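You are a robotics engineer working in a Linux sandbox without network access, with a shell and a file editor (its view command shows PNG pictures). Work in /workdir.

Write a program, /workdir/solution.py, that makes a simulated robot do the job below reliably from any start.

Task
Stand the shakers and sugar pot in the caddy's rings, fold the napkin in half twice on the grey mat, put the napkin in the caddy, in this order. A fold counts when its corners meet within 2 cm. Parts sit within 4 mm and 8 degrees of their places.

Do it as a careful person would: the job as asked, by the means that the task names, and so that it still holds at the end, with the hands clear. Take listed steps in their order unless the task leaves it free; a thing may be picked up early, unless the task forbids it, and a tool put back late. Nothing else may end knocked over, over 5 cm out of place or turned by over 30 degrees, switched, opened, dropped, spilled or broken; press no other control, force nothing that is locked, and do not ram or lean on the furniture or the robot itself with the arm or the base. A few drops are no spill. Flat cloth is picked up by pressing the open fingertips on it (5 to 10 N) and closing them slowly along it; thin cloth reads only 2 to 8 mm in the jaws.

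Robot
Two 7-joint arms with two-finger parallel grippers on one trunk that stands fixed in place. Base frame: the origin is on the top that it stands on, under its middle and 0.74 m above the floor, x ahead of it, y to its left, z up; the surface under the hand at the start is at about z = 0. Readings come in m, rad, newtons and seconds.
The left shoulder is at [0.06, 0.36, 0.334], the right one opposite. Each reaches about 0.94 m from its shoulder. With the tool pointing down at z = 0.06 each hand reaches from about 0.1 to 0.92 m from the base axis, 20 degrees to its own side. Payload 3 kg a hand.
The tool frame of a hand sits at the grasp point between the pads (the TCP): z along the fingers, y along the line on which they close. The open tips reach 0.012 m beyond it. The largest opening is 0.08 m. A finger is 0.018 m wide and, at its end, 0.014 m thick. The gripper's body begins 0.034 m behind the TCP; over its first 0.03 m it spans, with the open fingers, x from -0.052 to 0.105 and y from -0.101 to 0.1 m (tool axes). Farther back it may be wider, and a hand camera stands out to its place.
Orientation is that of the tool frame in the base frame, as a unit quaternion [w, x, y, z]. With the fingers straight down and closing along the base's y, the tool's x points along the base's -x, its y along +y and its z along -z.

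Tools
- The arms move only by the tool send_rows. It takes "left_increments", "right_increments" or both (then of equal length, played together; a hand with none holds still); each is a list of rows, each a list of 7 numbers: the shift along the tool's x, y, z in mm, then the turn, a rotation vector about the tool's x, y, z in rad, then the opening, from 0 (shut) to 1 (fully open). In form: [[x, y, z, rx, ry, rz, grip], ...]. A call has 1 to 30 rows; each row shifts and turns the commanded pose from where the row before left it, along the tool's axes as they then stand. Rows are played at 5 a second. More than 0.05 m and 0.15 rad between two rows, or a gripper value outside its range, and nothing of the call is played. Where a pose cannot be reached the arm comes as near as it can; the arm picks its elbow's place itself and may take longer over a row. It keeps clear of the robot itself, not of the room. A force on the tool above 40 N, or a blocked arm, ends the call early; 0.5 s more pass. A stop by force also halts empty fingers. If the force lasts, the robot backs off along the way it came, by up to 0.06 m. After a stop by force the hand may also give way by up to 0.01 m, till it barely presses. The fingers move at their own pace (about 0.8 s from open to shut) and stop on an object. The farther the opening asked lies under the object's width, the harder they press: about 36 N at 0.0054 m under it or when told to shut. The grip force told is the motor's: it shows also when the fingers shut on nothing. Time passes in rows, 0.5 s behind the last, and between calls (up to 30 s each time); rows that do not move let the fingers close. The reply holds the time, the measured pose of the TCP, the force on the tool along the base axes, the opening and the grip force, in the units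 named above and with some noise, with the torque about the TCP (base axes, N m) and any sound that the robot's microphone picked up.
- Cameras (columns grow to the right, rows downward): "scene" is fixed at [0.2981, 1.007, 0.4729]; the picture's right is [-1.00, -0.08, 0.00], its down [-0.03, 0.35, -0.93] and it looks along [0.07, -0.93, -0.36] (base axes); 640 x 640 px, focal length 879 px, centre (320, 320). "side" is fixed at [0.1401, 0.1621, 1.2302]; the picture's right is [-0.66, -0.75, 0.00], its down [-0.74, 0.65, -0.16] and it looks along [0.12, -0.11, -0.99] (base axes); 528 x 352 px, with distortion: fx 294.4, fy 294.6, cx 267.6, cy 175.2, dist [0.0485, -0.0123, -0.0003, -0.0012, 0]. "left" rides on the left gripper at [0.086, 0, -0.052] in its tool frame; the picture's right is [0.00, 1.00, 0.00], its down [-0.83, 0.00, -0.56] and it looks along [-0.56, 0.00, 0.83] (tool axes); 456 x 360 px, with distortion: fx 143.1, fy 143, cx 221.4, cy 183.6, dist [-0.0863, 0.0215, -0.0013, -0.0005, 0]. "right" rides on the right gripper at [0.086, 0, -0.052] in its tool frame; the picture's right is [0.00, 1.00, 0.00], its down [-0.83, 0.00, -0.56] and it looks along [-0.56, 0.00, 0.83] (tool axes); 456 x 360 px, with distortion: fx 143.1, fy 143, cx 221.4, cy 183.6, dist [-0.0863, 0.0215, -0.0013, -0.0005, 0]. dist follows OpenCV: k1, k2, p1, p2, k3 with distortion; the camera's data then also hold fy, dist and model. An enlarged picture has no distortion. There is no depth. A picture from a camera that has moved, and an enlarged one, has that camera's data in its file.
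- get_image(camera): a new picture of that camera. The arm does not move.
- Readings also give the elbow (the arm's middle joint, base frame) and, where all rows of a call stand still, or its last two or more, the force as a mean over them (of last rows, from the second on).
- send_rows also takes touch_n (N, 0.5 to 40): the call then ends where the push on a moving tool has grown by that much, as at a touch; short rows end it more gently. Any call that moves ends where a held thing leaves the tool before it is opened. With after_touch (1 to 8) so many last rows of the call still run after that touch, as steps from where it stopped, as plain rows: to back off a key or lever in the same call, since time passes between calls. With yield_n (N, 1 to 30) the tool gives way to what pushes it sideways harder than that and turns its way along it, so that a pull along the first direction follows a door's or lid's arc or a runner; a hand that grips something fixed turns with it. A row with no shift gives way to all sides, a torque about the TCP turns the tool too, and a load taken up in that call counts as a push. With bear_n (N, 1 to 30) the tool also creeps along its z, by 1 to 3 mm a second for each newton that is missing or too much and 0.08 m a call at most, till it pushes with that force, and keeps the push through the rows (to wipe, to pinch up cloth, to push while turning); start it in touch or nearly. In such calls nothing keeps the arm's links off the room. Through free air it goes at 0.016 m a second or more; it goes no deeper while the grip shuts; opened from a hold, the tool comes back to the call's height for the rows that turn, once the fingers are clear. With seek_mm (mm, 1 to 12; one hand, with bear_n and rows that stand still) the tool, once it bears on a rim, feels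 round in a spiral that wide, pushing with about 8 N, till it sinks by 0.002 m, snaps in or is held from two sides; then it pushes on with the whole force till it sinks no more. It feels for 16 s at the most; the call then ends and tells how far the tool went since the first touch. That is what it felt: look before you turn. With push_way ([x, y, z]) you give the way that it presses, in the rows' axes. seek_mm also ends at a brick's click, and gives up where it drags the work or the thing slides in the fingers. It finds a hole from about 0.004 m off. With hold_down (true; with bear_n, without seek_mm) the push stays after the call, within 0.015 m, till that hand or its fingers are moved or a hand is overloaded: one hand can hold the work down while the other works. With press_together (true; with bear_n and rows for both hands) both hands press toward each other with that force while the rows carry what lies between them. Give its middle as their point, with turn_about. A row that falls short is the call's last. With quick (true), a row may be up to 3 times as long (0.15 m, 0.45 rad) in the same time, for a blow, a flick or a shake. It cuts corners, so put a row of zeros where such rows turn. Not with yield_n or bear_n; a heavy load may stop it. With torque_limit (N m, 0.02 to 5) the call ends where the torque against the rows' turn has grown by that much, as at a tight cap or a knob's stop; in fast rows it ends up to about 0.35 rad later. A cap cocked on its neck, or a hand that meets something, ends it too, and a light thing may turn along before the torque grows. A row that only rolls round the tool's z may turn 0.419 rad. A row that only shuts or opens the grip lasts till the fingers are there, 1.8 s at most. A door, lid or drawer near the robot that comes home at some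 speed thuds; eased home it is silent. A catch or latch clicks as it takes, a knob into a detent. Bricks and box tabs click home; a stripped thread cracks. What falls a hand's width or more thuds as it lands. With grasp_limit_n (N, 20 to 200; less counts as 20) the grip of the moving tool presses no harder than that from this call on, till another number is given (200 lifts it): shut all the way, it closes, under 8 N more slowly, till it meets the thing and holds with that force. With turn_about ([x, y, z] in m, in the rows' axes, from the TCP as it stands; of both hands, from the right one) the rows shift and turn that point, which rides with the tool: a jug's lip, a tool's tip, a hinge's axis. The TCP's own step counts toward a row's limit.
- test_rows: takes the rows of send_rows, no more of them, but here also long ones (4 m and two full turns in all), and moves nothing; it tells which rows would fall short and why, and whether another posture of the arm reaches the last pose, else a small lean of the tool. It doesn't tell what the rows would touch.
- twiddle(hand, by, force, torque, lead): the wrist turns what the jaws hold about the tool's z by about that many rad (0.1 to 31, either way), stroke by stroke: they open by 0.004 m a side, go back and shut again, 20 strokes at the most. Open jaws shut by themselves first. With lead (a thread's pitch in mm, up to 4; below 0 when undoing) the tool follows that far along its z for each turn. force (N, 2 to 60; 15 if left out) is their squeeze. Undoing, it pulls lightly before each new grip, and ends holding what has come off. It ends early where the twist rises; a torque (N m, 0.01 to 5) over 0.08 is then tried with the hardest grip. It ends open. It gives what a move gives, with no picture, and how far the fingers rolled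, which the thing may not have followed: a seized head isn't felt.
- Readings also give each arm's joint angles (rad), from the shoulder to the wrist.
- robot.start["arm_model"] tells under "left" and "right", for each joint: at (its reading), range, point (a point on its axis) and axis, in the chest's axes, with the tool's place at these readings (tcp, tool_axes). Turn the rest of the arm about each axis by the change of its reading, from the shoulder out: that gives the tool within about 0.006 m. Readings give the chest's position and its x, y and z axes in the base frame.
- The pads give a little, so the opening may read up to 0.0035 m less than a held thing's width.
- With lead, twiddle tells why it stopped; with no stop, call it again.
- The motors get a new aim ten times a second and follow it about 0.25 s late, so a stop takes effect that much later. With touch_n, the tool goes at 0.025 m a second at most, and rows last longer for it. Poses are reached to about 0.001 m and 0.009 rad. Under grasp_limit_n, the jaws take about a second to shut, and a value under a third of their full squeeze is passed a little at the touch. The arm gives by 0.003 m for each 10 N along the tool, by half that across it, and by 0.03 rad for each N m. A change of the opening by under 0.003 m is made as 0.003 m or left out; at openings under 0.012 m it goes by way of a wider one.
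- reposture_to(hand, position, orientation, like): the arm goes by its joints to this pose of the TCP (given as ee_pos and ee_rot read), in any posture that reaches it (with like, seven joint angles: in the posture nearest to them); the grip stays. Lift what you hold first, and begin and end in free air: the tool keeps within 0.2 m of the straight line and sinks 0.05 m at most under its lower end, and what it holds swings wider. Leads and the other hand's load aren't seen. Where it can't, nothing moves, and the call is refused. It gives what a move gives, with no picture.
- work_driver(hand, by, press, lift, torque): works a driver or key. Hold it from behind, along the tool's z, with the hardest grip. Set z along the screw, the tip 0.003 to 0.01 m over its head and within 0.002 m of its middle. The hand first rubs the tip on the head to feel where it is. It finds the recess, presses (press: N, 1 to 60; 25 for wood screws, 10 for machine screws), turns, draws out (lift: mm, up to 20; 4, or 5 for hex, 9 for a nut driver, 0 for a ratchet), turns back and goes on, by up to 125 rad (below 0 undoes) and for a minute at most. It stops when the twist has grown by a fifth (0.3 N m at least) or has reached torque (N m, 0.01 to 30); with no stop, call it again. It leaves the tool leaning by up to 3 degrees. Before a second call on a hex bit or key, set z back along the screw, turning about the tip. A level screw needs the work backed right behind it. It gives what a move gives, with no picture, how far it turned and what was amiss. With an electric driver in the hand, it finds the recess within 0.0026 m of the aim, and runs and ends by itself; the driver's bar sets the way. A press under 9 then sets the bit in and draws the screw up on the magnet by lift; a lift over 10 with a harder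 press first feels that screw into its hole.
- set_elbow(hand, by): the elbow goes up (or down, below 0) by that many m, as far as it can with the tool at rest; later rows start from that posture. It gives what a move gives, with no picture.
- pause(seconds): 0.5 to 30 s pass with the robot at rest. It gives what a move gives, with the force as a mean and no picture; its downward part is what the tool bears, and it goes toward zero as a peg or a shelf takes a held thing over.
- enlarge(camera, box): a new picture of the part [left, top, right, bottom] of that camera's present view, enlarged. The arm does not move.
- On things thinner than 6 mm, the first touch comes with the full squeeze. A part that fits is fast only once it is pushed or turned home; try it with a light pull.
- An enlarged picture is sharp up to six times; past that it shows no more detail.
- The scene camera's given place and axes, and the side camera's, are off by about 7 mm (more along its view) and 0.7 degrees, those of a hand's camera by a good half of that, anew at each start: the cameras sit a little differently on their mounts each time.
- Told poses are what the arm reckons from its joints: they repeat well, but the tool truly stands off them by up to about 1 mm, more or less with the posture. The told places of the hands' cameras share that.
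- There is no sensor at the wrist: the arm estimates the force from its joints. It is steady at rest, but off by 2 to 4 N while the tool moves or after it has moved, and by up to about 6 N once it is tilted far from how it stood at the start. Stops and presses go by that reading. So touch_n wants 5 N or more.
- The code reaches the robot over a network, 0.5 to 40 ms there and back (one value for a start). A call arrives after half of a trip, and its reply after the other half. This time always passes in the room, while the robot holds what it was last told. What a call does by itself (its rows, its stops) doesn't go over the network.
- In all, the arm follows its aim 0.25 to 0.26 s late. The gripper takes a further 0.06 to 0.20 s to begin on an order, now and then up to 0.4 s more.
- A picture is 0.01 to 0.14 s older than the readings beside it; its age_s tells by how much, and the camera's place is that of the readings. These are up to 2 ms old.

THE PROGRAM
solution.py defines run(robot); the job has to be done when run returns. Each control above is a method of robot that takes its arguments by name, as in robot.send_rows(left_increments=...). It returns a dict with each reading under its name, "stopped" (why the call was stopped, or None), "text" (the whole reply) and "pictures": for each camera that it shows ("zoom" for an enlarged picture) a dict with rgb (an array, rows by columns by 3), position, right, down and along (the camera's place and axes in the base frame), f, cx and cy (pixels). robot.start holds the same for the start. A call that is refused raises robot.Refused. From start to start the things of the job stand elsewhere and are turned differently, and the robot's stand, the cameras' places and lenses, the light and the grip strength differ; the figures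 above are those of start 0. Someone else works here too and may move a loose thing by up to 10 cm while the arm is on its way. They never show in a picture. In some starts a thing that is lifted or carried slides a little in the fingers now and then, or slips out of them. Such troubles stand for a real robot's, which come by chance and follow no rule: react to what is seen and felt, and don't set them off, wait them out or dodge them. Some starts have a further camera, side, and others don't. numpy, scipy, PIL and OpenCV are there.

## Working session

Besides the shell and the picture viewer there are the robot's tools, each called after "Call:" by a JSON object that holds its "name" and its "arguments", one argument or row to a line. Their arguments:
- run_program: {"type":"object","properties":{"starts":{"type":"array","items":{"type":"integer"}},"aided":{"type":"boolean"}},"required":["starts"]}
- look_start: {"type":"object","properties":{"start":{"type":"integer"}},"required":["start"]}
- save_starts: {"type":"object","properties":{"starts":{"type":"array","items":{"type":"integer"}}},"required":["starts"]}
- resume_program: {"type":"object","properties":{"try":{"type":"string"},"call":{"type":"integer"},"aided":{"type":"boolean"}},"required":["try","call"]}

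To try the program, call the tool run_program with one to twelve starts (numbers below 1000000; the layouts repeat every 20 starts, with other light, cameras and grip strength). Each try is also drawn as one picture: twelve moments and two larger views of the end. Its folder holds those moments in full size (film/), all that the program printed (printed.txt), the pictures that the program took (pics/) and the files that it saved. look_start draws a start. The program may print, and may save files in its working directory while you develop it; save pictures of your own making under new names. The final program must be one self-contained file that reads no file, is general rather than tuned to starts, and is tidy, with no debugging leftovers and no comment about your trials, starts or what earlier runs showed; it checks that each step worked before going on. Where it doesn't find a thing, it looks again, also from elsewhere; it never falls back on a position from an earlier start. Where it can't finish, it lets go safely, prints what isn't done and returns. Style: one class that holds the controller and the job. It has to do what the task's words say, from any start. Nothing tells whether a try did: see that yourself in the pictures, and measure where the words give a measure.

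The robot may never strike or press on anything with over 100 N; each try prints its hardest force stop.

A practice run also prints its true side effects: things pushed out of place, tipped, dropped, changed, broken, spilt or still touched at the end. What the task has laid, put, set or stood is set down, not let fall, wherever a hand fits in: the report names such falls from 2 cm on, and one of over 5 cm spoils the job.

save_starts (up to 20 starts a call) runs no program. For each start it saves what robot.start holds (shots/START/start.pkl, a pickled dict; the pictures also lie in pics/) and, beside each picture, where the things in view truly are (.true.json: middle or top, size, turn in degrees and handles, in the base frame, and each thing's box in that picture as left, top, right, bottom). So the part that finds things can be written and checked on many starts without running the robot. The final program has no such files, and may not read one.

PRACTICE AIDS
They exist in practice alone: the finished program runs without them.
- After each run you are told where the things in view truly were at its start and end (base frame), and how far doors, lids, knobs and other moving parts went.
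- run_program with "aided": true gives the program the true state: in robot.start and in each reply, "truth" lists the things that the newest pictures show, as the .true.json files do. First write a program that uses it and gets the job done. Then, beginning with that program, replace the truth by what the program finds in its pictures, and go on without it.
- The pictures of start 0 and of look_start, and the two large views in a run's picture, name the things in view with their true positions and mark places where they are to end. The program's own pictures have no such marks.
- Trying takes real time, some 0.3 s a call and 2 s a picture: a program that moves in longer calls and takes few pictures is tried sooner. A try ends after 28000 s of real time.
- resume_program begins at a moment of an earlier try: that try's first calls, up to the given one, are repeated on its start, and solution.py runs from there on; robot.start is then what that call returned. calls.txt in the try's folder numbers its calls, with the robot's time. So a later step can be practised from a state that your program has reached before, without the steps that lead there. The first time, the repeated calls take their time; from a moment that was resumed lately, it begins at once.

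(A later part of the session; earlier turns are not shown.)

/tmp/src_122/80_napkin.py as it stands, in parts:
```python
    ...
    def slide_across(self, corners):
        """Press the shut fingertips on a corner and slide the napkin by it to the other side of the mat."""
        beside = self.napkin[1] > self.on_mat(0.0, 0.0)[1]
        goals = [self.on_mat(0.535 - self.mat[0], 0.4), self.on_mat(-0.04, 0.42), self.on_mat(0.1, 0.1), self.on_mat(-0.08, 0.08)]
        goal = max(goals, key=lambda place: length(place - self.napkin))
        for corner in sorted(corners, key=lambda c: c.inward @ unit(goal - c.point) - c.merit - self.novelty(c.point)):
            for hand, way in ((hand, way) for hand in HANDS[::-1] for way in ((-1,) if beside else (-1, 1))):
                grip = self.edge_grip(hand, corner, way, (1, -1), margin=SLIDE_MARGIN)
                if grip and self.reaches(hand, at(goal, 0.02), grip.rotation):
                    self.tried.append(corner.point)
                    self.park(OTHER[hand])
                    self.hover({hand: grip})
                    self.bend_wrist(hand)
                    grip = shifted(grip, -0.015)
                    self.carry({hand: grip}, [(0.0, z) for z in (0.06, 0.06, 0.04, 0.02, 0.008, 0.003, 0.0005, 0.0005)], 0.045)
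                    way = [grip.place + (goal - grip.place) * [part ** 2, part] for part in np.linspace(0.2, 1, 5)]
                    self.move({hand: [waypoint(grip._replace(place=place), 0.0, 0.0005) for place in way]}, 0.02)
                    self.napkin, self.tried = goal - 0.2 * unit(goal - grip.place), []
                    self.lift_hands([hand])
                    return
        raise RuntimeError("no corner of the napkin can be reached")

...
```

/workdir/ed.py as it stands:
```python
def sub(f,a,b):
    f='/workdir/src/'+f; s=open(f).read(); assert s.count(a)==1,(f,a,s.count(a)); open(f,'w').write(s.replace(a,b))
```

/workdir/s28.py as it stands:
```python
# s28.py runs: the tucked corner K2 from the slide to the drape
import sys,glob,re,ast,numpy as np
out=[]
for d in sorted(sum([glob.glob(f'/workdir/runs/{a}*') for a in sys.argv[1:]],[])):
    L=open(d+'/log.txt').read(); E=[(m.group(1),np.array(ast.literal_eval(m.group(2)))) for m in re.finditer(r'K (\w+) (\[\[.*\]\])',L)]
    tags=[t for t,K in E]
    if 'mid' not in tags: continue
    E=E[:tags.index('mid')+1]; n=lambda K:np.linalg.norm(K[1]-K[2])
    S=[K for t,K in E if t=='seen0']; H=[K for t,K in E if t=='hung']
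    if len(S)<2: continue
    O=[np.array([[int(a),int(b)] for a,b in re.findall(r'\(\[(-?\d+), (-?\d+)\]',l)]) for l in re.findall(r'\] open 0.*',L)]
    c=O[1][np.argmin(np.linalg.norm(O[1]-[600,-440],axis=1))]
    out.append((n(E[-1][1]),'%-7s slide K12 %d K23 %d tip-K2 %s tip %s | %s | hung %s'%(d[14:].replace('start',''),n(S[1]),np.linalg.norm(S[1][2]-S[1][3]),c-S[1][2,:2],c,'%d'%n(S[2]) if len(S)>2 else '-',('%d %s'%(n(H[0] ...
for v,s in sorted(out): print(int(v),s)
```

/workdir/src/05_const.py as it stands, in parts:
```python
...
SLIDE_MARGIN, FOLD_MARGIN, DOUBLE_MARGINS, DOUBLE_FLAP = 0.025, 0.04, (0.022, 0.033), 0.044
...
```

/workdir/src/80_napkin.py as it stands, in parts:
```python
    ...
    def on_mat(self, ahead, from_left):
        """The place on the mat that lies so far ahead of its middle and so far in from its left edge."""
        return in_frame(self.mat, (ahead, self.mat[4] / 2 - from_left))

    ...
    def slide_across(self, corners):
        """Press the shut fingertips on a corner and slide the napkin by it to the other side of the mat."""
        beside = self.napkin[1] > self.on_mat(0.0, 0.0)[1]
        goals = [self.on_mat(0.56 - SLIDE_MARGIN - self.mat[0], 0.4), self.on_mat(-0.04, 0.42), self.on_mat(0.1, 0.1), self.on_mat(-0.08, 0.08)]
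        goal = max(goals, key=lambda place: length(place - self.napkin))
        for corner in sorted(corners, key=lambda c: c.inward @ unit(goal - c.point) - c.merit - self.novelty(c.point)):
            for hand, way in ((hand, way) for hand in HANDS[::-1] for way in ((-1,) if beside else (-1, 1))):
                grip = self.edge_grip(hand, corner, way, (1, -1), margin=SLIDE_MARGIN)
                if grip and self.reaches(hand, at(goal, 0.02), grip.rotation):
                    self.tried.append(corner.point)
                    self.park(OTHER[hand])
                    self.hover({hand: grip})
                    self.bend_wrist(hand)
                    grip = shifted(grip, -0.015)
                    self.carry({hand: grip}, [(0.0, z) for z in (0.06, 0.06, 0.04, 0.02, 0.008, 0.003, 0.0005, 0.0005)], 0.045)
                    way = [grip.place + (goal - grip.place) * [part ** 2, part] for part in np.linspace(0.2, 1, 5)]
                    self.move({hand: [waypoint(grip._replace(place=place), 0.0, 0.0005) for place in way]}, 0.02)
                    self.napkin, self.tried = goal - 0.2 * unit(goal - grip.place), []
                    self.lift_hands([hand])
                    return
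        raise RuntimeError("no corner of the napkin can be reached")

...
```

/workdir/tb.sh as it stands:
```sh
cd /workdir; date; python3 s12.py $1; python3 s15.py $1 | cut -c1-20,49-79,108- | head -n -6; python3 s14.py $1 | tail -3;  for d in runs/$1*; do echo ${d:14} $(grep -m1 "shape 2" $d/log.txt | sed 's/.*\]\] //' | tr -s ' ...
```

```bash
cd /workdir && python3 s28.py 139 | sed 's/tip-K2.*tip \[[^]]*\]//'; python3 s12.py 139 | cut -c1-200; for s in 43 47 50; do echo == $s; grep "Trouble\|\] open\|tray\|shape" runs/139_start$s/log.txt | sed 's/np.float64//g' | cut -c1-150; done; python3 ov.py 6 0.0017 seen0:1 '139_start*'
```

```text
214 139_42  slide K12 193 K23 263  | 168 | hung -
226 139_51  slide K12 192 K23 208  | 211 | hung 314 [569 -32  49]
269 139_49  slide K12 228 K23 325  | - | hung 280 [556 -39  45]
277 139_45  slide K12 232 K23 329  | - | hung 293 [566 -34  47]
302 139_47  slide K12 208 K23 199  | 259 | hung 307 [254 -38 370]
306 139_43  slide K12 172 K23 228  | 188 | hung -
309 139_41  slide K12 226 K23 325  | - | hung 290 [561 -19  45]
319 139_50  slide K12 198 K23 246  | 221 | hung 241 [553 -15  56]
326 139_46  slide K12 223 K23 325  | - | hung 284 [556 -34  46]
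334 139_44  slide K12 258 K23 313  | 260 | hung 276 [552 -23  46]
334 139_40  slide K12 246 K23 312  | 257 | hung 303 [580 -13  53]
335 139_48  slide K12 237 K23 312  | 246 | hung 275 [550 -24  45]
40 0: n3 F1 14,18 |(-11 -8 0)(-11 -26 0)(57 15 5) 79 w28 |(-16 0 0)(-19 -17 0)(46 14 5) 72
41 1: n2 F1 12,12 |(-10 -7 1)(-8 -12 8)(2 -7 12) 16 w26 |(-13 2 0)(-11 -8 5)(-2 -6 8) 15
42 2: n6 F1 29,16 |(-8 19 5)(20 -10 -3)(24 -7 12) 41 w30 |(-12 22 3)(17 -1 0)(23 6 13) 39
43 3: n12 T2  stopped in row 18 (left hand): the arm was blocked (arm nea
44 0: n3 F1 15,15 |(-6 -14 0)(-8 -21 0)(0 -18 15) 23 w42 |(-13 -1 0)(-16 -4 0)(-11 -1 12) 16
45 1: n2 F1 12,16 |(-9 -6 0)(-14 -8 0)(-7 -1 15) 17 w32 |(-12 1 0)(-15 -1 0)(-13 5 12) 18
46 2: n2 F1 7,21 |(-3 -1 1)(-3 12 3)(10 -11 2) 26 w88 |(-10 7 1)(-15 27 1)(-1 3 4) 30
47 3: n12 T3  stopped in row 17 (right hand): the force on the tool passe
48 0: n3 F1 12,11 |(-10 -6 0)(-11 -9 0)(-3 -10 12) 15 w28 |(-14 2 0)(-17 2 0)(-15 7 11) 19
49 1: n3 F1 10,16 |(-4 10 0)(-20 -10 6)(-3 3 16) 26 w32 |(-5 13 0)(-22 -9 0)(-4 5 13) 27
50 2: n9 F1 33,18 |(3 -32 0)(-10 -49 0)(2 -42 11) 50 w31 T2  stopped in row 17 (right hand): the force on the tool passe
51 3: n5 F1 17,13 |(-5 -14 0)(-7 -14 10)(-5 -18 10) 21 w27 |(-19 8 0)(-18 6 10)(-17 1 10) 21 T2  stopped in row 1 (left hand): the arm was blocked (arm near
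== 43
[21 35s] K seen0 [[219, 187, 1], [190, 31, 1], [351, 22, 1], [353, 205, 1]] open 0.3 top 0.043 gaps [159, 183, 135, 161, 211, 238]
[21 35s] open 0.29 False [([192, 33], (0.6)), ([255, 2], (0.2)), ([383, 29], (0.64)), ([375, 142], (0.2)), ([353, 203], (0.76)), ([166, 184], (0.55))]
[29 55s] K seen0 [[360, -298, 1], [448, -500, 1], [582, -392, 1], [509, -175, 1]] open 0.48 top 0.043 gaps [220, 229, 193, 172, 241, 331]
[29 55s] open 0.46 False [([450, -498], (0.65)), ([622, -370], (0.65)), ([583, -273], (0.43)), ([510, -174], (0.75)), ([363, -301], (0.54)), ([328, -3
[39 80s] K laid [[245, -334, 10], [454, -211, 2], [579, -345, 0], [420, -115, 1]] open 0.47 top 0.04 gaps [243, 280, 280, 183, 334, 102]
[41 82s] Trouble: stopped in row 1 (left hand): the arm was blocked (arm near the other arm); the commanded pose is now the measured one
[45 91s] K seen0 [[241, -346, 10], [454, -211, 2], [585, -347, 1], [421, -115, 1]] open 0.49 top 0.039 gaps [252, 284, 293, 189, 344, 102]
[45 91s] open 0.46 False [([624, -361], (0.61)), ([575, -221], 0.0), ([409, -136], 0.0), ([243, -356], 0.0)]
[57 104s] K seen0 [[256, -418, 10], [420, -190, 7], [527, -165, 1], [224, -109, 1]] open 0.63 top 0.026 gaps [281, 308, 311, 110, 371, 212]
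[57 104s] open 0.62 False [([252, -314], (0.21)), ([564, -232], (0.5)), ([552, -133], (0.24)), ([224, -110], (0.77)), ([258, -419], 0.0)]
[67 126s] K laid [[368, -85, 2], [664, -220, 5], [574, -257, 1], [270, -348, 4]] open 0.64 top 0.027 gaps [325, 317, 281, 97, 268, 414]
[73 141s] K seen0 [[348, -98, 1], [662, -211, 6], [564, -241, 2], [277, -394, 9]] open 0.69 top 0.019 gaps [334, 325, 305, 103, 259, 426]
[73 141s] open 0.63 False [([276, -404], (0.43)), ([632, -361], (0.33)), ([664, -210], (0.72)), ([347, -99], (0.66))]
[85 154s] K seen0 [[229, -95, 1], [554, -89, 5], [479, -152, 3], [269, -396, 9]] open 0.68 top 0.02 gaps [325, 322, 304, 98, 256, 419]
[85 154s] open 0.67 False [([589, -233], (0.22)), ([554, -92], (0.58)), ([229, -98], (0.84)), ([273, -408], 0.0)]
[95 175s] K laid [[270, -349, 4], [604, -349, 5], [606, -45, 1], [270, -44, 1]] open 0.94 top 0.019 gaps [334, 336, 305, 304, 453, 452]
[102 192s] K seen0 [[273, -373, 10], [602, -377, 12], [612, -51, 1], [274, -47, 1]] open 0.97 top 0.013 gaps [329, 338, 326, 326, 468, 465]
[102 192s] open 0.98 True [([271, -374], (0.87)), ([605, -381], (0.86)), ([613, -51], (0.7)), ([273, -47], (0.68))]
[113 212s] Trouble: stopped in row 18 (left hand): the arm was blocked (arm near the other arm); the commanded pose is now the measured one
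[121 230s] K seen0 [[591, -26, 6], [566, -355, 2], [260, -356, 12], [267, -25, 14]] open 0.96 top 0.02 gaps [330, 331, 324, 306, 467, 445]
[121 230s] open 0.96 True [([258, -358], (0.97)), ([576, -352], (0.59)), ([591, -19], (0.61)), ([263, -20], (0.66))]
[126 234s] K aimed [[591, -26, 6], [566, -355, 2], [260, -356, 12], [267, -25, 14]] open 0.96 top 0.02 gaps [330, 331, 324, 306, 467, 445]
[129 240s] K held [[573, -48, 31], [573, -338, 2], [267, -353, 12], [298, -53, 32]] open 0.84 top 0.036 gaps [291, 302, 275, 307, 432, 397]
[132 243s] K mid [[564, -83, 123], [578, -241, 2], [273, -274, 12], [273, -99, 125]] open 0.54 top 0.125 gaps [200, 208, 291, 307, 365, 358]
[135 247s] K hung [[568, -26, 378], [561, -5, 76], [268, -43, 56], [270, -34, 375]] open 0.09 top 0.378 gaps [303, 319, 298, 296, 440, 418]
[139 255s] K mid [[567, -86, 124], [578, -242, 1], [277, -286, 12], [271, -99, 124]] open 0.57 top 0.125 gaps [199, 218, 296, 304, 370, 360]
[142 259s] K hung [[569, -25, 377], [558, -4, 75], [269, -46, 55], [269, -34, 375]] open 0.08 top 0.377 gaps [303, 320, 300, 293, 441, 418]
[146 268s] K mid [[567, -86, 126], [583, -237, 1], [282, -287, 12], [270, -99, 123]] open 0.56 top 0.127 gaps [197, 219, 297, 305, 367, 363]
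[149 271s] K hung [[569, -26, 377], [556, -2, 74], [269, -46, 55], [269, -37, 376]] open 0.08 top 0.377 gaps [304, 321, 300, 291, 441, 418]
[153 280s] K mid [[567, -86, 128], [577, -242, 1], [277, -286, 11], [270, -100, 124]] open 0.56 top 0.128 gaps [201, 218, 297, 303, 371, 360]
[158 289s] K laid [[567, -338, 23], [568, -109, 15], [271, -45, 4], [282, -352, 23]] open 0.82 top 0.025 gaps [229, 308, 285, 304, 417, 375]
[171 326s] K seen0 [[572, -403, 1], [569, -109, 14], [271, -45, 3], [256, -377, 1]] open 0.91 top 0.024 gaps [294, 332, 317, 305, 468, 412]
[171 326s] open 0.91 False [([259, -378], (0.77)), ([573, -402], (0.69)), ([575, -112], (0.48)), ([276, -46], (0.7))]
[179 342s] K seen0 [[565, -403, 1], [578, -92, 7], [269, -30, 1], [245, -367, 1]] open 0.93 top 0.016 gaps [311, 338, 322, 315, 476, 432]
[179 342s] open 0.93 False [([248, -368], (0.81)), ([563, -401], (0.57)), ([578, -90], (0.18)), ([273, -34], 0.0)]
[184 346s] K aimed [[565, -403, 1], [578, -92, 7], [269, -30, 1], [245, -367, 1]] open 0.93 top 0.016 gaps [311, 338, 322, 315, 476, 432]
[187 352s] K held [[566, -403, 1], [575, -113, 31], [273, -52, 15], [245, -366, 1]] open 0.84 top 0.031 gaps [292, 316, 323, 309, 457, 417]
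[190 356s] K hung [[610, -38, 65], [574, -42, 373], [264, -27, 357], [299, -25, 47]] open 0.08 top 0.373 gaps [310, 312, 312, 311, 453, 427]
[194 365s] K mid [[615, -273, 1], [573, -102, 124], [265, -83, 107], [297, -287, 1]] open 0.58 top 0.124 gaps [215, 232, 318, 309, 412, 354]
[197 368s] K hung [[612, -36, 65], [577, -41, 372], [265, -30, 354], [301, -27, 47]] open 0.07 top 0.372 gaps [309, 309, 312, 313, 452, 427]
[201 377s] K mid [[627, -255, 1], [574, -104, 125], [266, -87, 105], [309, -288, 1]] open 0.58 top 0.125 gaps [202, 230, 320, 309, 412, 346]
[204 380s] K hung [[612, -39, 65], [578, -41, 372], [264, -31, 354], [299, -24, 48]] open 0.08 top 0.372 gaps [309, 308, 314, 315, 452, 428]
[208 389s] K mid [[631, -249, 1], [574, -103, 126], [265, -86, 104], [319, -285, 1]] open 0.58 top 0.126 gaps [200, 230, 314, 310, 414, 337]
[211 393s] K hung [[615, -41, 65], [579, -41, 372], [265, -32, 354], [303, -29, 46]] open 0.08 top 0.372 gaps [309, 310, 313, 315, 454, 427]
[215 401s] K mid [[623, -263, 1], [575, -102, 124], [265, -86, 108], [307, -287, 1]] open 0.58 top 0.124 gaps [208, 232, 317, 311, 413, 348]
[220 410s] K laid [[628, -79, 10], [573, -363, 15], [264, -341, 7], [309, -45, 21]] open 0.84 top 0.024 gaps [289, 300, 321, 310, 448, 413]
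[233 447s] K seen0 [[628, -80, 10], [584, -377, 1], [267, -372, 11], [309, -46, 21]] open 0.9 top 0.023 gaps [300, 329, 321, 317, 464, 431]
[233 447s] open 0.91 False [([266, -377], (0.73)), ([589, -383], (0.26)), ([627, -78], (0.95)), ([304, -38], (0.89))]
[238 452s] K aimed [[628, -80, 10], [584, -377, 1], [267, -372, 11], [309, -46, 21]] open 0.9 top 0.023 gaps [300, 329, 321, 317, 464, 431]
[241 458s] K held [[609, -126, 29], [584, -377, 1], [266, -372, 11], [321, -80, 34]] open 0.8 top 0.034 gaps [254, 298, 292, 318, 422, 398]
[244 463s] K hung [[577, -44, 364], [541, -24, 54], [250, -59, 52], [263, -40, 375]] open 0.1 top 0.375 gaps [313, 324, 314, 293, 452, 425]
[248 472s] K mid [[576, -106, 120], [546, -268, 1], [228, -274, 10], [269, -102, 125]] open 0.59 top 0.125 gaps [203, 211, 307, 318, 402, 346]
[251 475s] K hung [[577, -44, 365], [536, -21, 56], [251, -46, 52], [264, -40, 375]] open 0.1 top 0.375 gaps [313, 323, 313, 286, 452, 420]
[255 484s] K mid [[574, -104, 118], [553, -265, 10], [235, -278, 10], [268, -102, 125]] open 0.6 top 0.125 gaps [195, 213, 306, 318, 396, 348]
[258 488s] K hung [[579, -44, 364], [541, -32, 56], [255, -56, 50], [260, -40, 375]] open 0.09 top 0.375 gaps [311, 325, 319, 287, 451, 425]
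[262 497s] K mid [[579, -105, 120], [559, -265, 7], [238, -279, 10], [265, -104, 124]] open 0.6 top 0.124 gaps [197, 211, 314, 321, 398, 355]
[265 502s] K hung [[579, -44, 365], [540, -21, 57], [267, -64, 49], [260, -41, 374]] open 0.09 top 0.374 gaps [311, 326, 319, 276, 445, 423]
[269 510s] K mid [[578, -106, 120], [552, -270, 7], [231, -276, 10], [264, -105, 125]] open 0.6 top 0.125 gaps [201, 209, 314, 321, 402, 352]
[274 519s] K laid [[566, -363, 21], [553, -55, 8], [235, -45, 1], [277, -354, 22]] open 0.9 top 0.022 gaps [309, 313, 289, 318, 459, 407]
[287 556s] K seen0 [[576, -378, 1], [553, -55, 8], [234, -47, 1], [256, -382, 1]] open 0.95 top 0.014 gaps [324, 336, 320, 319, 476, 442]
[287 556s] open 0.95 False [([259, -382], (0.73)), ([576, -378], (0.71)), ([553, -53], (0.37)), ([233, -47], (0.72))]
[292 561s] K aimed [[576, -378, 1], [553, -55, 8], [234, -47, 1], [256, -382, 1]] open 0.95 top 0.014 gaps [324, 336, 320, 319, 476, 442]
[295 567s] K held [[580, -376, 1], [549, -67, 31], [241, -66, 14], [256, -381, 1]] open 0.85 top 0.031 gaps [312, 316, 324, 308, 460, 431]
[298 571s] K hung [[595, -34, 48], [583, -33, 374], [259, -34, 358], [287, -23, 48]] open 0.09 top 0.374 gaps [326, 311, 308, 324, 457, 440]
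[302 579s] K mid [[602, -288, 1], [581, -92, 125], [258, -92, 109], [283, -288, 1]] open 0.6 top 0.125 gaps [233, 225, 319, 323, 410, 378]
[305 583s] K hung [[596, -38, 47], [583, -35, 374], [259, -30, 355], [287, -32, 47]] open 0.08 top 0.374 gaps [327, 309, 309, 325, 457, 441]
[309 591s] K mid [[615, -273, 1], [583, -92, 125], [261, -86, 105], [298, -288, 1]] open 0.59 top 0.125 gaps [222, 230, 317, 323, 414, 367]
[312 595s] K hung [[597, -46, 48], [584, -35, 373], [262, -32, 353], [291, -32, 47]] open 0.08 top 0.373 gaps [325, 307, 306, 323, 453, 438]
[316 604s] K mid [[618, -269, 1], [584, -92, 124], [263, -88, 103], [303, -286, 1]] open 0.59 top 0.124 gaps [218, 226, 315, 322, 411, 363]
[319 608s] K hung [[600, -44, 48], [586, -34, 374], [260, -33, 355], [294, -30, 48]] open 0.07 top 0.374 gaps [326, 309, 306, 327, 458, 438]
[323 616s] K mid [[611, -277, 1], [585, -92, 125], [260, -88, 110], [294, -283, 1]] open 0.59 top 0.125 gaps [224, 226, 317, 325, 413, 370]
[328 625s] K laid [[608, -41, 10], [584, -347, 24], [261, -342, 7], [291, -47, 22]] open 0.91 top 0.024 gaps [307, 297, 317, 323, 459, 419]
== 47
[21 35s] K seen0 [[219, 187, 1], [190, 31, 1], [351, 22, 1], [353, 205, 1]] open 0.3 top 0.043 gaps [159, 183, 135, 161, 211, 238]
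[21 35s] open 0.29 False [([192, 34], (0.59)), ([382, 30], (0.51)), ([374, 143], (0.19)), ([353, 203], (0.8)), ([167, 185], (0.71))]
[29 53s] K seen0 [[416, -333, 1], [445, -502, 1], [601, -363, 1], [459, -223, 1]] open 0.38 top 0.043 gaps [171, 199, 118, 209, 187, 279]
[29 53s] open 0.36 False [([464, -506], (0.34)), ([618, -329], (0.55)), ([459, -223], (0.78)), ([388, -363], (0.81)), ([533, -486], 0.0)]
[42 77s] K laid [[495, -209, 1], [562, -374, 2], [427, -150, 8], [273, -347, 6]] open 0.41 top 0.052 gaps [178, 250, 261, 262, 90, 290]
[48 92s] K seen0 [[496, -209, 1], [547, -381, 2], [428, -150, 7], [271, -346, 1]] open 0.43 top 0.05 gaps [179, 251, 263, 260, 90, 278]
[48 92s] open 0.42 False [([266, -357], (0.96)), ([549, -377], (0.15)), ([606, -369], (0.63)), ([427, -150], (0.79)), ([540, -218], 0.0), ([344, -197]
[57 109s] Trouble: an arm fell short of its aim
[61 117s] Trouble: an arm fell short of its aim
[66 132s] K seen0 [[527, -221, 1], [578, -325, 1], [416, -106, 18], [301, -300, 1]] open 0.36 top 0.06 gaps [116, 226, 239, 273, 161, 278]
[66 132s] open 0.35 False [([301, -298], (0.31)), ([614, -290], (0.77)), ([415, -101], (0.36)), ([561, -333], 0.0)]
[76 155s] K laid [[514, -247, 1], [561, -366, 1], [441, -124, 3], [273, -351, 12]] open 0.43 top 0.053 gaps [128, 283, 263, 270, 143, 289]
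[82 170s] K seen0 [[512, -244, 1], [535, -384, 1], [441, -124, 3], [272, -360, 1]] open 0.49 top 0.042 gaps [142, 290, 267, 276, 139, 264]
[82 170s] open 0.49 False [([266, -372], (0.82)), ([601, -379], (0.64)), ([440, -122], (0.66)), ([550, -228], 0.0), ([385, -166], 0.0)]
[93 194s] K laid [[672, -175, 1], [577, -329, 25], [273, -361, 12], [419, -132, 10]] open 0.59 top 0.037 gaps [183, 272, 257, 306, 440, 253]
[99 209s] K seen0 [[682, -176, 1], [596, -350, 16], [296, -416, 13], [402, -132, 14]] open 0.73 top 0.026 gaps [195, 303, 284, 307, 455, 292]
[99 209s] open 0.72 False [([615, -413], (0.8)), ([680, -175], (0.64)), ([401, -129], (0.67)), ([362, -151], 0.0), ([293, -416], 0.0)]
[103 218s] Trouble: stopped in row 17 (right hand): the force on the tool passed its limit at 40 N (the readings are from after the stop); the command
[109 231s] K seen0 [[705, -168, 1], [611, -339, 14], [306, -412, 15], [408, -114, 9]] open 0.77 top 0.022 gaps [196, 315, 302, 314, 468, 303]
[109 231s] open 0.76 False [([630, -402], (0.65)), ([703, -168], (0.76)), ([408, -111], (0.83)), ([302, -411], 0.0)]
[122 253s] K laid [[477, -179, 1], [537, -350, 15], [394, -140, 1], [275, -363, 26]] open 0.4 top 0.035 gaps [182, 254, 274, 254, 92, 263]
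[136 295s] K seen0 [[481, -237, 34], [551, -382, 3], [394, -141, 2], [250, -391, 1]] open 0.51 top 0.034 gaps [164, 289, 280, 288, 133, 301]
[136 295s] open 0.5 False [([249, -388], (0.78)), ([558, -395], (0.39)), ([612, -356], (0.78)), ([391, -140], (0.78))]
[146 318s] K laid [[689, -174, 1], [590, -313, 3], [277, -349, 20], [386, -89, 4]] open 0.71 top 0.026 gaps [171, 282, 315, 316, 448, 303]
[152 333s] K seen0 [[689, -173, 1], [585, -338, 4], [281, -402, 1], [386, -90, 4]] open 0.8 top 0.017 gaps [195, 329, 314, 311, 468, 318]
[152 333s] open 0.79 False [([284, -404], (0.6)), ([600, -408], (0.77)), ([687, -173], (0.69)), ([387, -90], (0.8))]
[162 354s] K laid [[570, -338, 10], [545, -61, 7], [230, -107, 4], [279, -327, 6]] open 0.8 top 0.025 gaps [278, 225, 291, 318, 411, 376]
[176 392s] K seen0 [[578, -385, 5], [545, -61, 7], [229, -106, 4], [260, -394, 1]] open 0.89 top 0.023 gaps [326, 290, 318, 319, 447, 438]
[176 392s] open 0.89 False [([260, -393], (0.64)), ([579, -385], (0.63)), ([545, -56], (0.67)), ([232, -105], (0.77))]
[181 398s] K aimed [[578, -385, 5], [545, -61, 7], [229, -106, 4], [260, -394, 1]] open 0.89 top 0.023 gaps [326, 290, 318, 319, 447, 438]
[184 404s] K held [[578, -386, 5], [534, -99, 36], [244, -117, 31], [260, -394, 1]] open 0.81 top 0.036 gaps [292, 279, 318, 291, 430, 404]
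[188 409s] K hung [[563, -37, 43], [561, -43, 374], [254, -38, 370], [296, -41, 61]] open 0.11 top 0.377 gaps [331, 312, 268, 307, 450, 410]
[192 417s] K mid [[574, -285, 8], [558, -105, 125], [257, -79, 120], [277, -269, 1]] open 0.53 top 0.127 gaps [215, 225, 298, 302, 394, 348]
[196 422s] K hung [[567, -40, 44], [561, -42, 375], [261, -16, 361], [286, -12, 63]] open 0.1 top 0.377 gaps [331, 299, 283, 301, 441, 417]
[200 430s] K mid [[583, -277, 9], [559, -104, 126], [260, -78, 120], [316, -218, 18]] open 0.47 top 0.128 gaps [210, 182, 274, 300, 395, 289]
[204 435s] K hung [[568, -39, 44], [561, -41, 375], [260, -16, 360], [288, -14, 67]] open 0.09 top 0.376 gaps [331, 294, 282, 302, 442, 412]
[208 443s] K mid [[586, -272, 10], [562, -101, 127], [260, -77, 120], [313, -212, 2]] open 0.46 top 0.127 gaps [209, 187, 280, 303, 395, 300]
[212 448s] K hung [[567, -38, 43], [562, -40, 374], [259, -17, 361], [291, -10, 67]] open 0.09 top 0.377 gaps [331, 296, 278, 304, 443, 411]
[216 456s] K mid [[581, -279, 10], [564, -97, 126], [259, -77, 120], [308, -214, 6]] open 0.48 top 0.128 gaps [216, 185, 281, 306, 396, 306]
[222 467s] K laid [[572, -40, 5], [560, -349, 28], [255, -363, 15], [296, -66, 1]] open 0.77 top 0.037 gaps [310, 300, 277, 306, 453, 388]
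[235 504s] K seen0 [[571, -40, 5], [576, -368, 4], [258, -373, 3], [295, -67, 1]] open 0.83 top 0.036 gaps [328, 308, 277, 318, 457, 412]
[235 504s] open 0.81 False [([258, -375], (0.68)), ([572, -366], (0.45)), ([567, -41], (0.87)), ([295, -67], (0.45))]
[243 521s] K seen0 [[607, -9, 4], [603, -344, 5], [290, -362, 4], [291, -36, 3]] open 0.94 top 0.018 gaps [335, 326, 317, 314, 474, 438]
[243 521s] open 0.92 False [([290, -362], (0.74)), ([600, -341], (0.53)), ([605, -10], (0.78)), ([290, -37], (0.88))]
[253 543s] K laid [[626, -73, 5], [575, -347, 24], [265, -370, 1], [299, -43, 3]] open 0.87 top 0.028 gaps [279, 329, 328, 312, 467, 411]
== 50
[21 35s] K seen0 [[219, 187, 1], [190, 31, 1], [351, 22, 1], [353, 205, 1]] open 0.3 top 0.043 gaps [159, 183, 135, 161, 211, 238]
[21 35s] open 0.29 False [([192, 33], (0.55)), ([377, 31], (0.45)), ([374, 141], (0.24)), ([353, 201], (0.73)), ([200, 202], (0.24)), ([170, 180], (0.
[29 53s] K seen0 [[293, -388, 5], [486, -517, 1], [586, -346, 1], [445, -144, 1]] open 0.58 top 0.048 gaps [232, 246, 287, 198, 296, 375]
[29 53s] open 0.56 False [([292, -389], (0.71)), ([485, -515], (0.66)), ([559, -495], (0.41)), ([613, -315], (0.62)), ([445, -145], (0.88))]
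[39 77s] K laid [[318, -83, 1], [650, -131, 1], [609, -342, 1], [271, -349, 5]] open 0.76 top 0.019 gaps [335, 338, 270, 215, 390, 437]
[46 96s] K seen0 [[318, -83, 1], [652, -137, 1], [600, -352, 3], [276, -382, 11]] open 0.84 top 0.017 gaps [338, 325, 302, 221, 390, 449]
[46 96s] open 0.82 False [([276, -394], (0.17)), ([602, -405], (0.81)), ([650, -139], (0.69)), ([316, -83], (0.72))]
[58 115s] K seen0 [[128, -165, 1], [331, -26, 7], [442, -119, 3], [322, -401, 11]] open 0.65 top 0.037 gaps [246, 307, 306, 145, 317, 375]
[58 115s] open 0.63 False [([330, -409], (0.2)), ([494, -120], (0.53)), ([329, -22], (0.59)), ([130, -165], (0.65))]
[65 129s] K seen0 [[225, -229, 1], [450, -182, 5], [488, -352, 20], [276, -518, 5]] open 0.65 top 0.037 gaps [230, 270, 293, 175, 291, 378]
[65 129s] open 0.64 False [([543, -368], (0.24)), ([450, -182], (0.73)), ([223, -230], (0.61)), ([276, -534], 0.0), ([493, -456], 0.0)]
[75 142s] K seen0 [[181, -204, 1], [482, -44, 1], [557, -242, 2], [324, -460, 4]] open 0.84 top 0.016 gaps [341, 319, 293, 212, 378, 445]
[75 142s] open 0.83 False [([327, -470], (0.21)), ([602, -278], (0.46)), ([481, -46], (0.81)), ([180, -206], (0.69))]
[84 161s] K seen0 [[228, -202, 1], [532, -53, 1], [623, -260, 6], [360, -459, 1]] open 0.85 top 0.015 gaps [339, 330, 289, 226, 399, 441]
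[84 161s] open 0.83 False [([365, -469], (0.42)), ([652, -299], (0.72)), ([531, -54], (0.75)), ([228, -202], (0.77))]
[97 183s] Trouble: stopped in row 2 (left hand): the arm was blocked (arm near the other arm); the commanded pose is now the measured one
[106 201s] K seen0 [[290, -33, 4], [283, -369, 11], [516, -374, 1], [560, -43, 5]] open 0.84 top 0.02 gaps [336, 334, 270, 233, 409, 428]
[106 201s] open 0.84 False [([280, -372], (0.62)), ([559, -382], (0.82)), ([586, -44], (0.8)), ([289, -33], (0.74))]
[110 210s] Trouble: stopped in row 17 (right hand): the force on the tool passed its limit at 40 N (the readings are from after the stop); the command
[115 222s] K seen0 [[282, -18, 2], [287, -351, 10], [520, -353, 1], [552, -29, 1]] open 0.84 top 0.02 gaps [333, 326, 270, 233, 411, 417]
[115 222s] open 0.83 False [([286, -352], (0.43)), ([563, -361], (0.68)), ([575, -26], (0.61)), ([284, -18], (0.67))]
[120 227s] K aimed [[282, -18, 2], [287, -351, 10], [520, -353, 1], [552, -29, 1]] open 0.84 top 0.02 gaps [333, 326, 270, 233, 411, 417]
[123 233s] K held [[292, -58, 31], [290, -342, 11], [525, -344, 1], [550, -29, 28]] open 0.73 top 0.036 gaps [285, 317, 260, 235, 370, 407]
[127 238s] K hung [[273, -38, 375], [320, -76, 77], [553, -15, 56], [542, -3, 376]] open 0.1 top 0.382 gaps [304, 320, 271, 242, 425, 379]
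[131 246s] K mid [[275, -103, 122], [279, -266, 9], [598, -258, 12], [543, -62, 119]] open 0.55 top 0.131 gaps [198, 230, 271, 319, 375, 351]
[135 251s] K hung [[275, -43, 375], [281, -61, 67], [579, -24, 62], [542, -4, 377]] open 0.08 top 0.384 gaps [309, 318, 270, 300, 437, 409]
[139 260s] K mid [[276, -102, 123], [282, -266, 9], [607, -258, 9], [544, -64, 115]] open 0.55 top 0.13 gaps [200, 230, 271, 325, 383, 347]
[142 264s] K laid [[289, -261, 22], [281, -271, 1], [609, -262, 10], [569, -201, 16]] open 0.45 top 0.03 gaps [25, 73, 286, 328, 320, 297]
[155 301s] K seen1 [[296, -313, 1], [284, -282, 2], [612, -258, 8], [606, -260, 24]] open 0.49 top 0.025 gaps [33, 17, 315, 329, 321, 323]
[155 301s] shape 1 [[298, -319], [616, -264], [599, -100], [276, -133]] [-13.  -2. -11.  20.] 0.937
[162 320s] K seen1 [[292, -306, 1], [282, -274, 1], [613, -258, 8], [607, -259, 25]] open 0.48 top 0.025 gaps [34, 18, 319, 331, 325, 326]
[162 320s] shape 1 [[294, -312], [617, -264], [599, -98], [284, -124]] [ -9.  -1. -19.  21.] 0.938
[166 325s] K aimed [[292, -306, 1], [282, -274, 1], [613, -258, 8], [607, -259, 25]] open 0.48 top 0.025 gaps [34, 18, 319, 331, 325, 326]
[170 332s] K held [[290, -306, 1], [279, -274, 1], [576, -256, 13], [571, -252, 57]] open 0.42 top 0.057 gaps [34, 44, 292, 298, 291, 298]
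[172 338s] K mid [[442, -278, 1], [432, -247, 2], [572, -258, 116], [550, -253, 157]] open 0.27 top 0.157 gaps [33, 47, 191, 181, 175, 195]
[174 339s] K ld [[441, -279, 1], [432, -247, 1], [556, -268, 119], [533, -264, 160]] open 0.25 top 0.16 gaps [33, 47, 184, 172, 165, 189]
[177 345s] K laid [[431, -274, 1], [430, -247, 1], [489, -269, 11], [463, -269, 52]] open 0.24 top 0.052 gaps [27, 49, 60, 64, 59, 65]
[187 376s] K seen2 [[438, -277, 1], [435, -245, 1], [437, -287, 12], [425, -294, 1]] open 0.3 top 0.03 gaps [32, 18, 21, 43, 15, 50]
[187 376s] tray [ 0.4902 -0.1797  0.2507  0.1876  0.1893] 0.41718752883330446 0.2772834970033116
[187 376s] shape 2 [[425, -294], [595, -252], [555, -88], [385, -135]] [ 8.  2.  9. -3.] 1.059
[195 392s] K held [[439, -280, 1], [436, -246, 1], [439, -290, 11], [426, -297, 1]] open 0.25 top 0.051 gaps [34, 18, 21, 45, 14, 52]
[199 402s] K laid [[497, 55, 6], [499, 98, 6], [497, 43, 14], [481, 41, 6]] open 0.24 top 0.05 gaps [43, 18, 21, 56, 14, 60]
```

View /workdir/v/m.png

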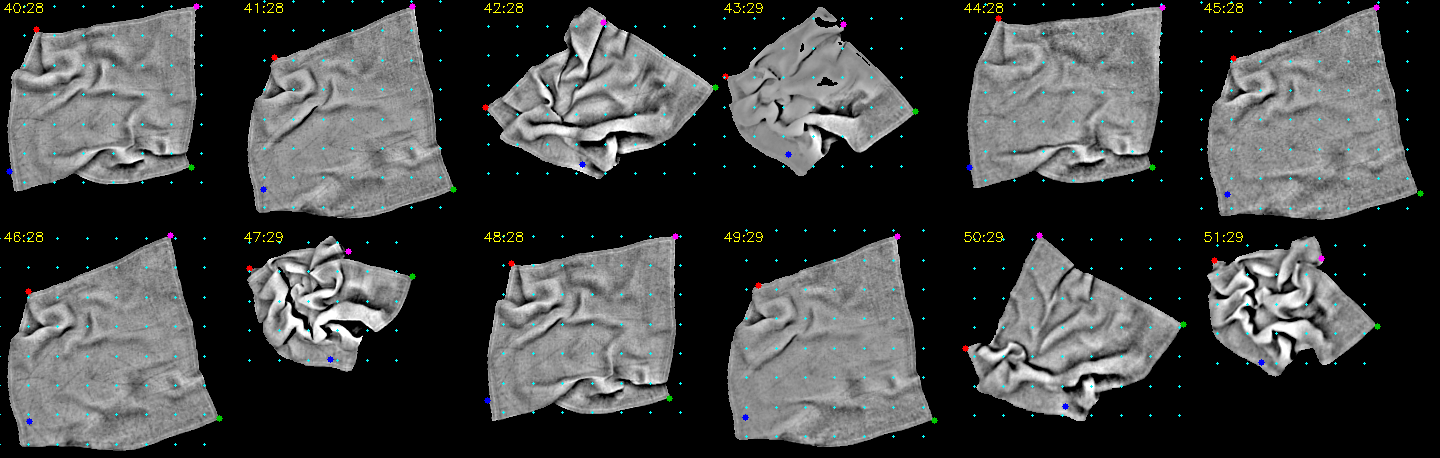

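```bash
cd /workdir && python3 - <<'E'
from ed import sub
sub('80_napkin.py','self.on_mat(0.56 - SLIDE_MARGIN - self.mat[0], 0.4)','self.on_mat(0.535 - self.mat[0], 0.4)')
E
grep "K \|w pinch\|w slid\|\] aim \|tcp" runs/139_start40/log.txt | tail -16 | cut -c1-105; python3 s27.py 139 | cut -c1-120; cat sn.py | head -20
```

```text
[79 159s] aim left -0.0004999999999999796 -0.010499999999999989
[80 159s] aim right 2.0816681711721685e-17 -0.001999999999999981
[80 159s] K aimed [[264, -280, 7], [276, -275, 1], [607, -268, 1], [593, -276, 9]] open 0.5 top 0.015 gap
[82 166s] w pinch [0.0019, 0.0025]
[82 166s] tcp [[0.5669, -0.1387, 0.027], [0.5618, -0.237, 0.0272]]
[84 166s] K held [[261, -280, 7], [273, -274, 1], [572, -256, 12], [555, -263, 43]] open 0.45 top 0.043 g
[86 172s] K mid [[409, -290, 7], [420, -284, 1], [568, -261, 115], [548, -263, 144]] open 0.28 top 0.144 
[88 174s] K ld [[408, -290, 6], [420, -284, 1], [526, -286, 121], [498, -284, 141]] open 0.26 top 0.144 g
[88 174s] w slid [-2.1 -3.6]
[91 179s] K laid [[408, -291, 1], [420, -284, 1], [458, -283, 12], [434, -286, 40]] open 0.25 top 0.04 ga
[101 207s] K seen2 [[406, -286, 1], [417, -278, 1], [474, -263, 6], [406, -304, 1]] open 0.28 top 0.031 g
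[108 223s] w pinch [0.0028]
[108 223s] tcp [[0.4928, -0.1634, 0.023], [0.374, -0.5747, 0.2996]]
[109 223s] K held [[405, -292, 1], [417, -285, 1], [474, -274, 6], [404, -311, 1]] open 0.24 top 0.049 ga
[113 234s] K laid [[491, 47, 6], [507, 47, 6], [558, 63, 14], [488, 30, 6]] open 0.24 top 0.046 gaps [16,
[119 248s] K seen2 [[491, 47, 6], [507, 47, 6], [553, 61, 11], [488, 30, 6]] open 0.26 top 0.039 gaps [16
         top   wl   wr Caim Daim   Ch   Dh   Cz   Dz  dAh   Cl  Clz  Dlz  dAl  dAe   zl   ze  C-D  Dze
139_50    -9  3.1  2.2   -4    2    6   11   57   13   -3   23   52   11   -2    5   52   30  -12   12
139_49    -5  3.2  4.1   -4    1   12    6   17   11    0   50   14    8   -3    5   40   22  -17   17
139_46     0  3.5  3.0   -9    1    0    1   30   20    5   37   28   18  -18    5   28   20  -13    3
139_51     1  9.2  3.2  -11    1    2    1   26   24    1   38   23   21   -2    4   36   20   -2   11
139_45     2  2.8  2.4  -12    3    0   12   39   12   -1   33   39   12    0    4   39   17   -7   16
139_48     4  3.1  2.5  -10    1   -1   12   42   14    0   34   40   13   -1    3   40   19   -8   13
139_44     5  3.1  2.3  -13    0   -4    9   41   11   -8   28   39   11   -1    4   39   21   -8   16
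139_41    10  3.2  4.0   -9    3    5    0   18   12    0   42   16   11   -2    5   38   24  -10   13
139_42    10  2.5  2.8  -11   -3    2    6   45   23    0   28   41   21    0    1   41   22   -4   16
139_40    31  1.9  2.5  -12    2   -6   10   43   12   -3   25   40   12    0   -3   40   31  -68    6
std     10.4  1.9  0.6  3.0  1.6  5.2  4.7 12.1  4.8  3.2  7.9 11.7  4.3  5.1  2.4  5.5  4.3 18.2  4.4
corr     1.0 -0.3 -0.1 -0.6 -0.0 -0.7  0.0  0.1 -0.1 -0.2 -0.3  0.1  0.1  0.3 -0.9 -0.2  0.4 -0.7 -0.3
from lib import *
import re
# sn.py cols size pattern runs : raw pictures whose log line matches
cols,size=int(sys.argv[1]),int(sys.argv[2]); ims=[]
for run in sorted(sum([glob.glob('/workdir/runs/'+a) for a in sys.argv[4:]],[]),key=lambda d:(d[:17],int(d.split('start')[1]))):
    for l in open(run+'/log.txt'):
        if '   pic ' in l and re.search(sys.argv[3],l):
            n=int(re.match(r'\[(\d+)',l).group(1)); im=pickle.load(open(run+'/p%03d.pkl'%n,'rb'))['rgb']
            im=cv2.resize(np.uint8(im),None,fx=size/im.shape[1],fy=size/im.shape[1],interpolation=cv2.INTER_AREA); cv2.putText(im,run.split('start')[1]+':%d'%n,(3,14),0,.5,(255,0,0)); ims.append(im)
save(ims,cols)
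```

```bash
cd /workdir && python3 ov.py 3 0.0007 seen1:-1,seen2:0 '139_start40' && cp v/m.png v/m1.png && python3 sn.py 4 330 'right fold_again look' '139_start40' '139_start44' '139_start48' '139_start45' '135_start49'
```

```text
(no output)
```

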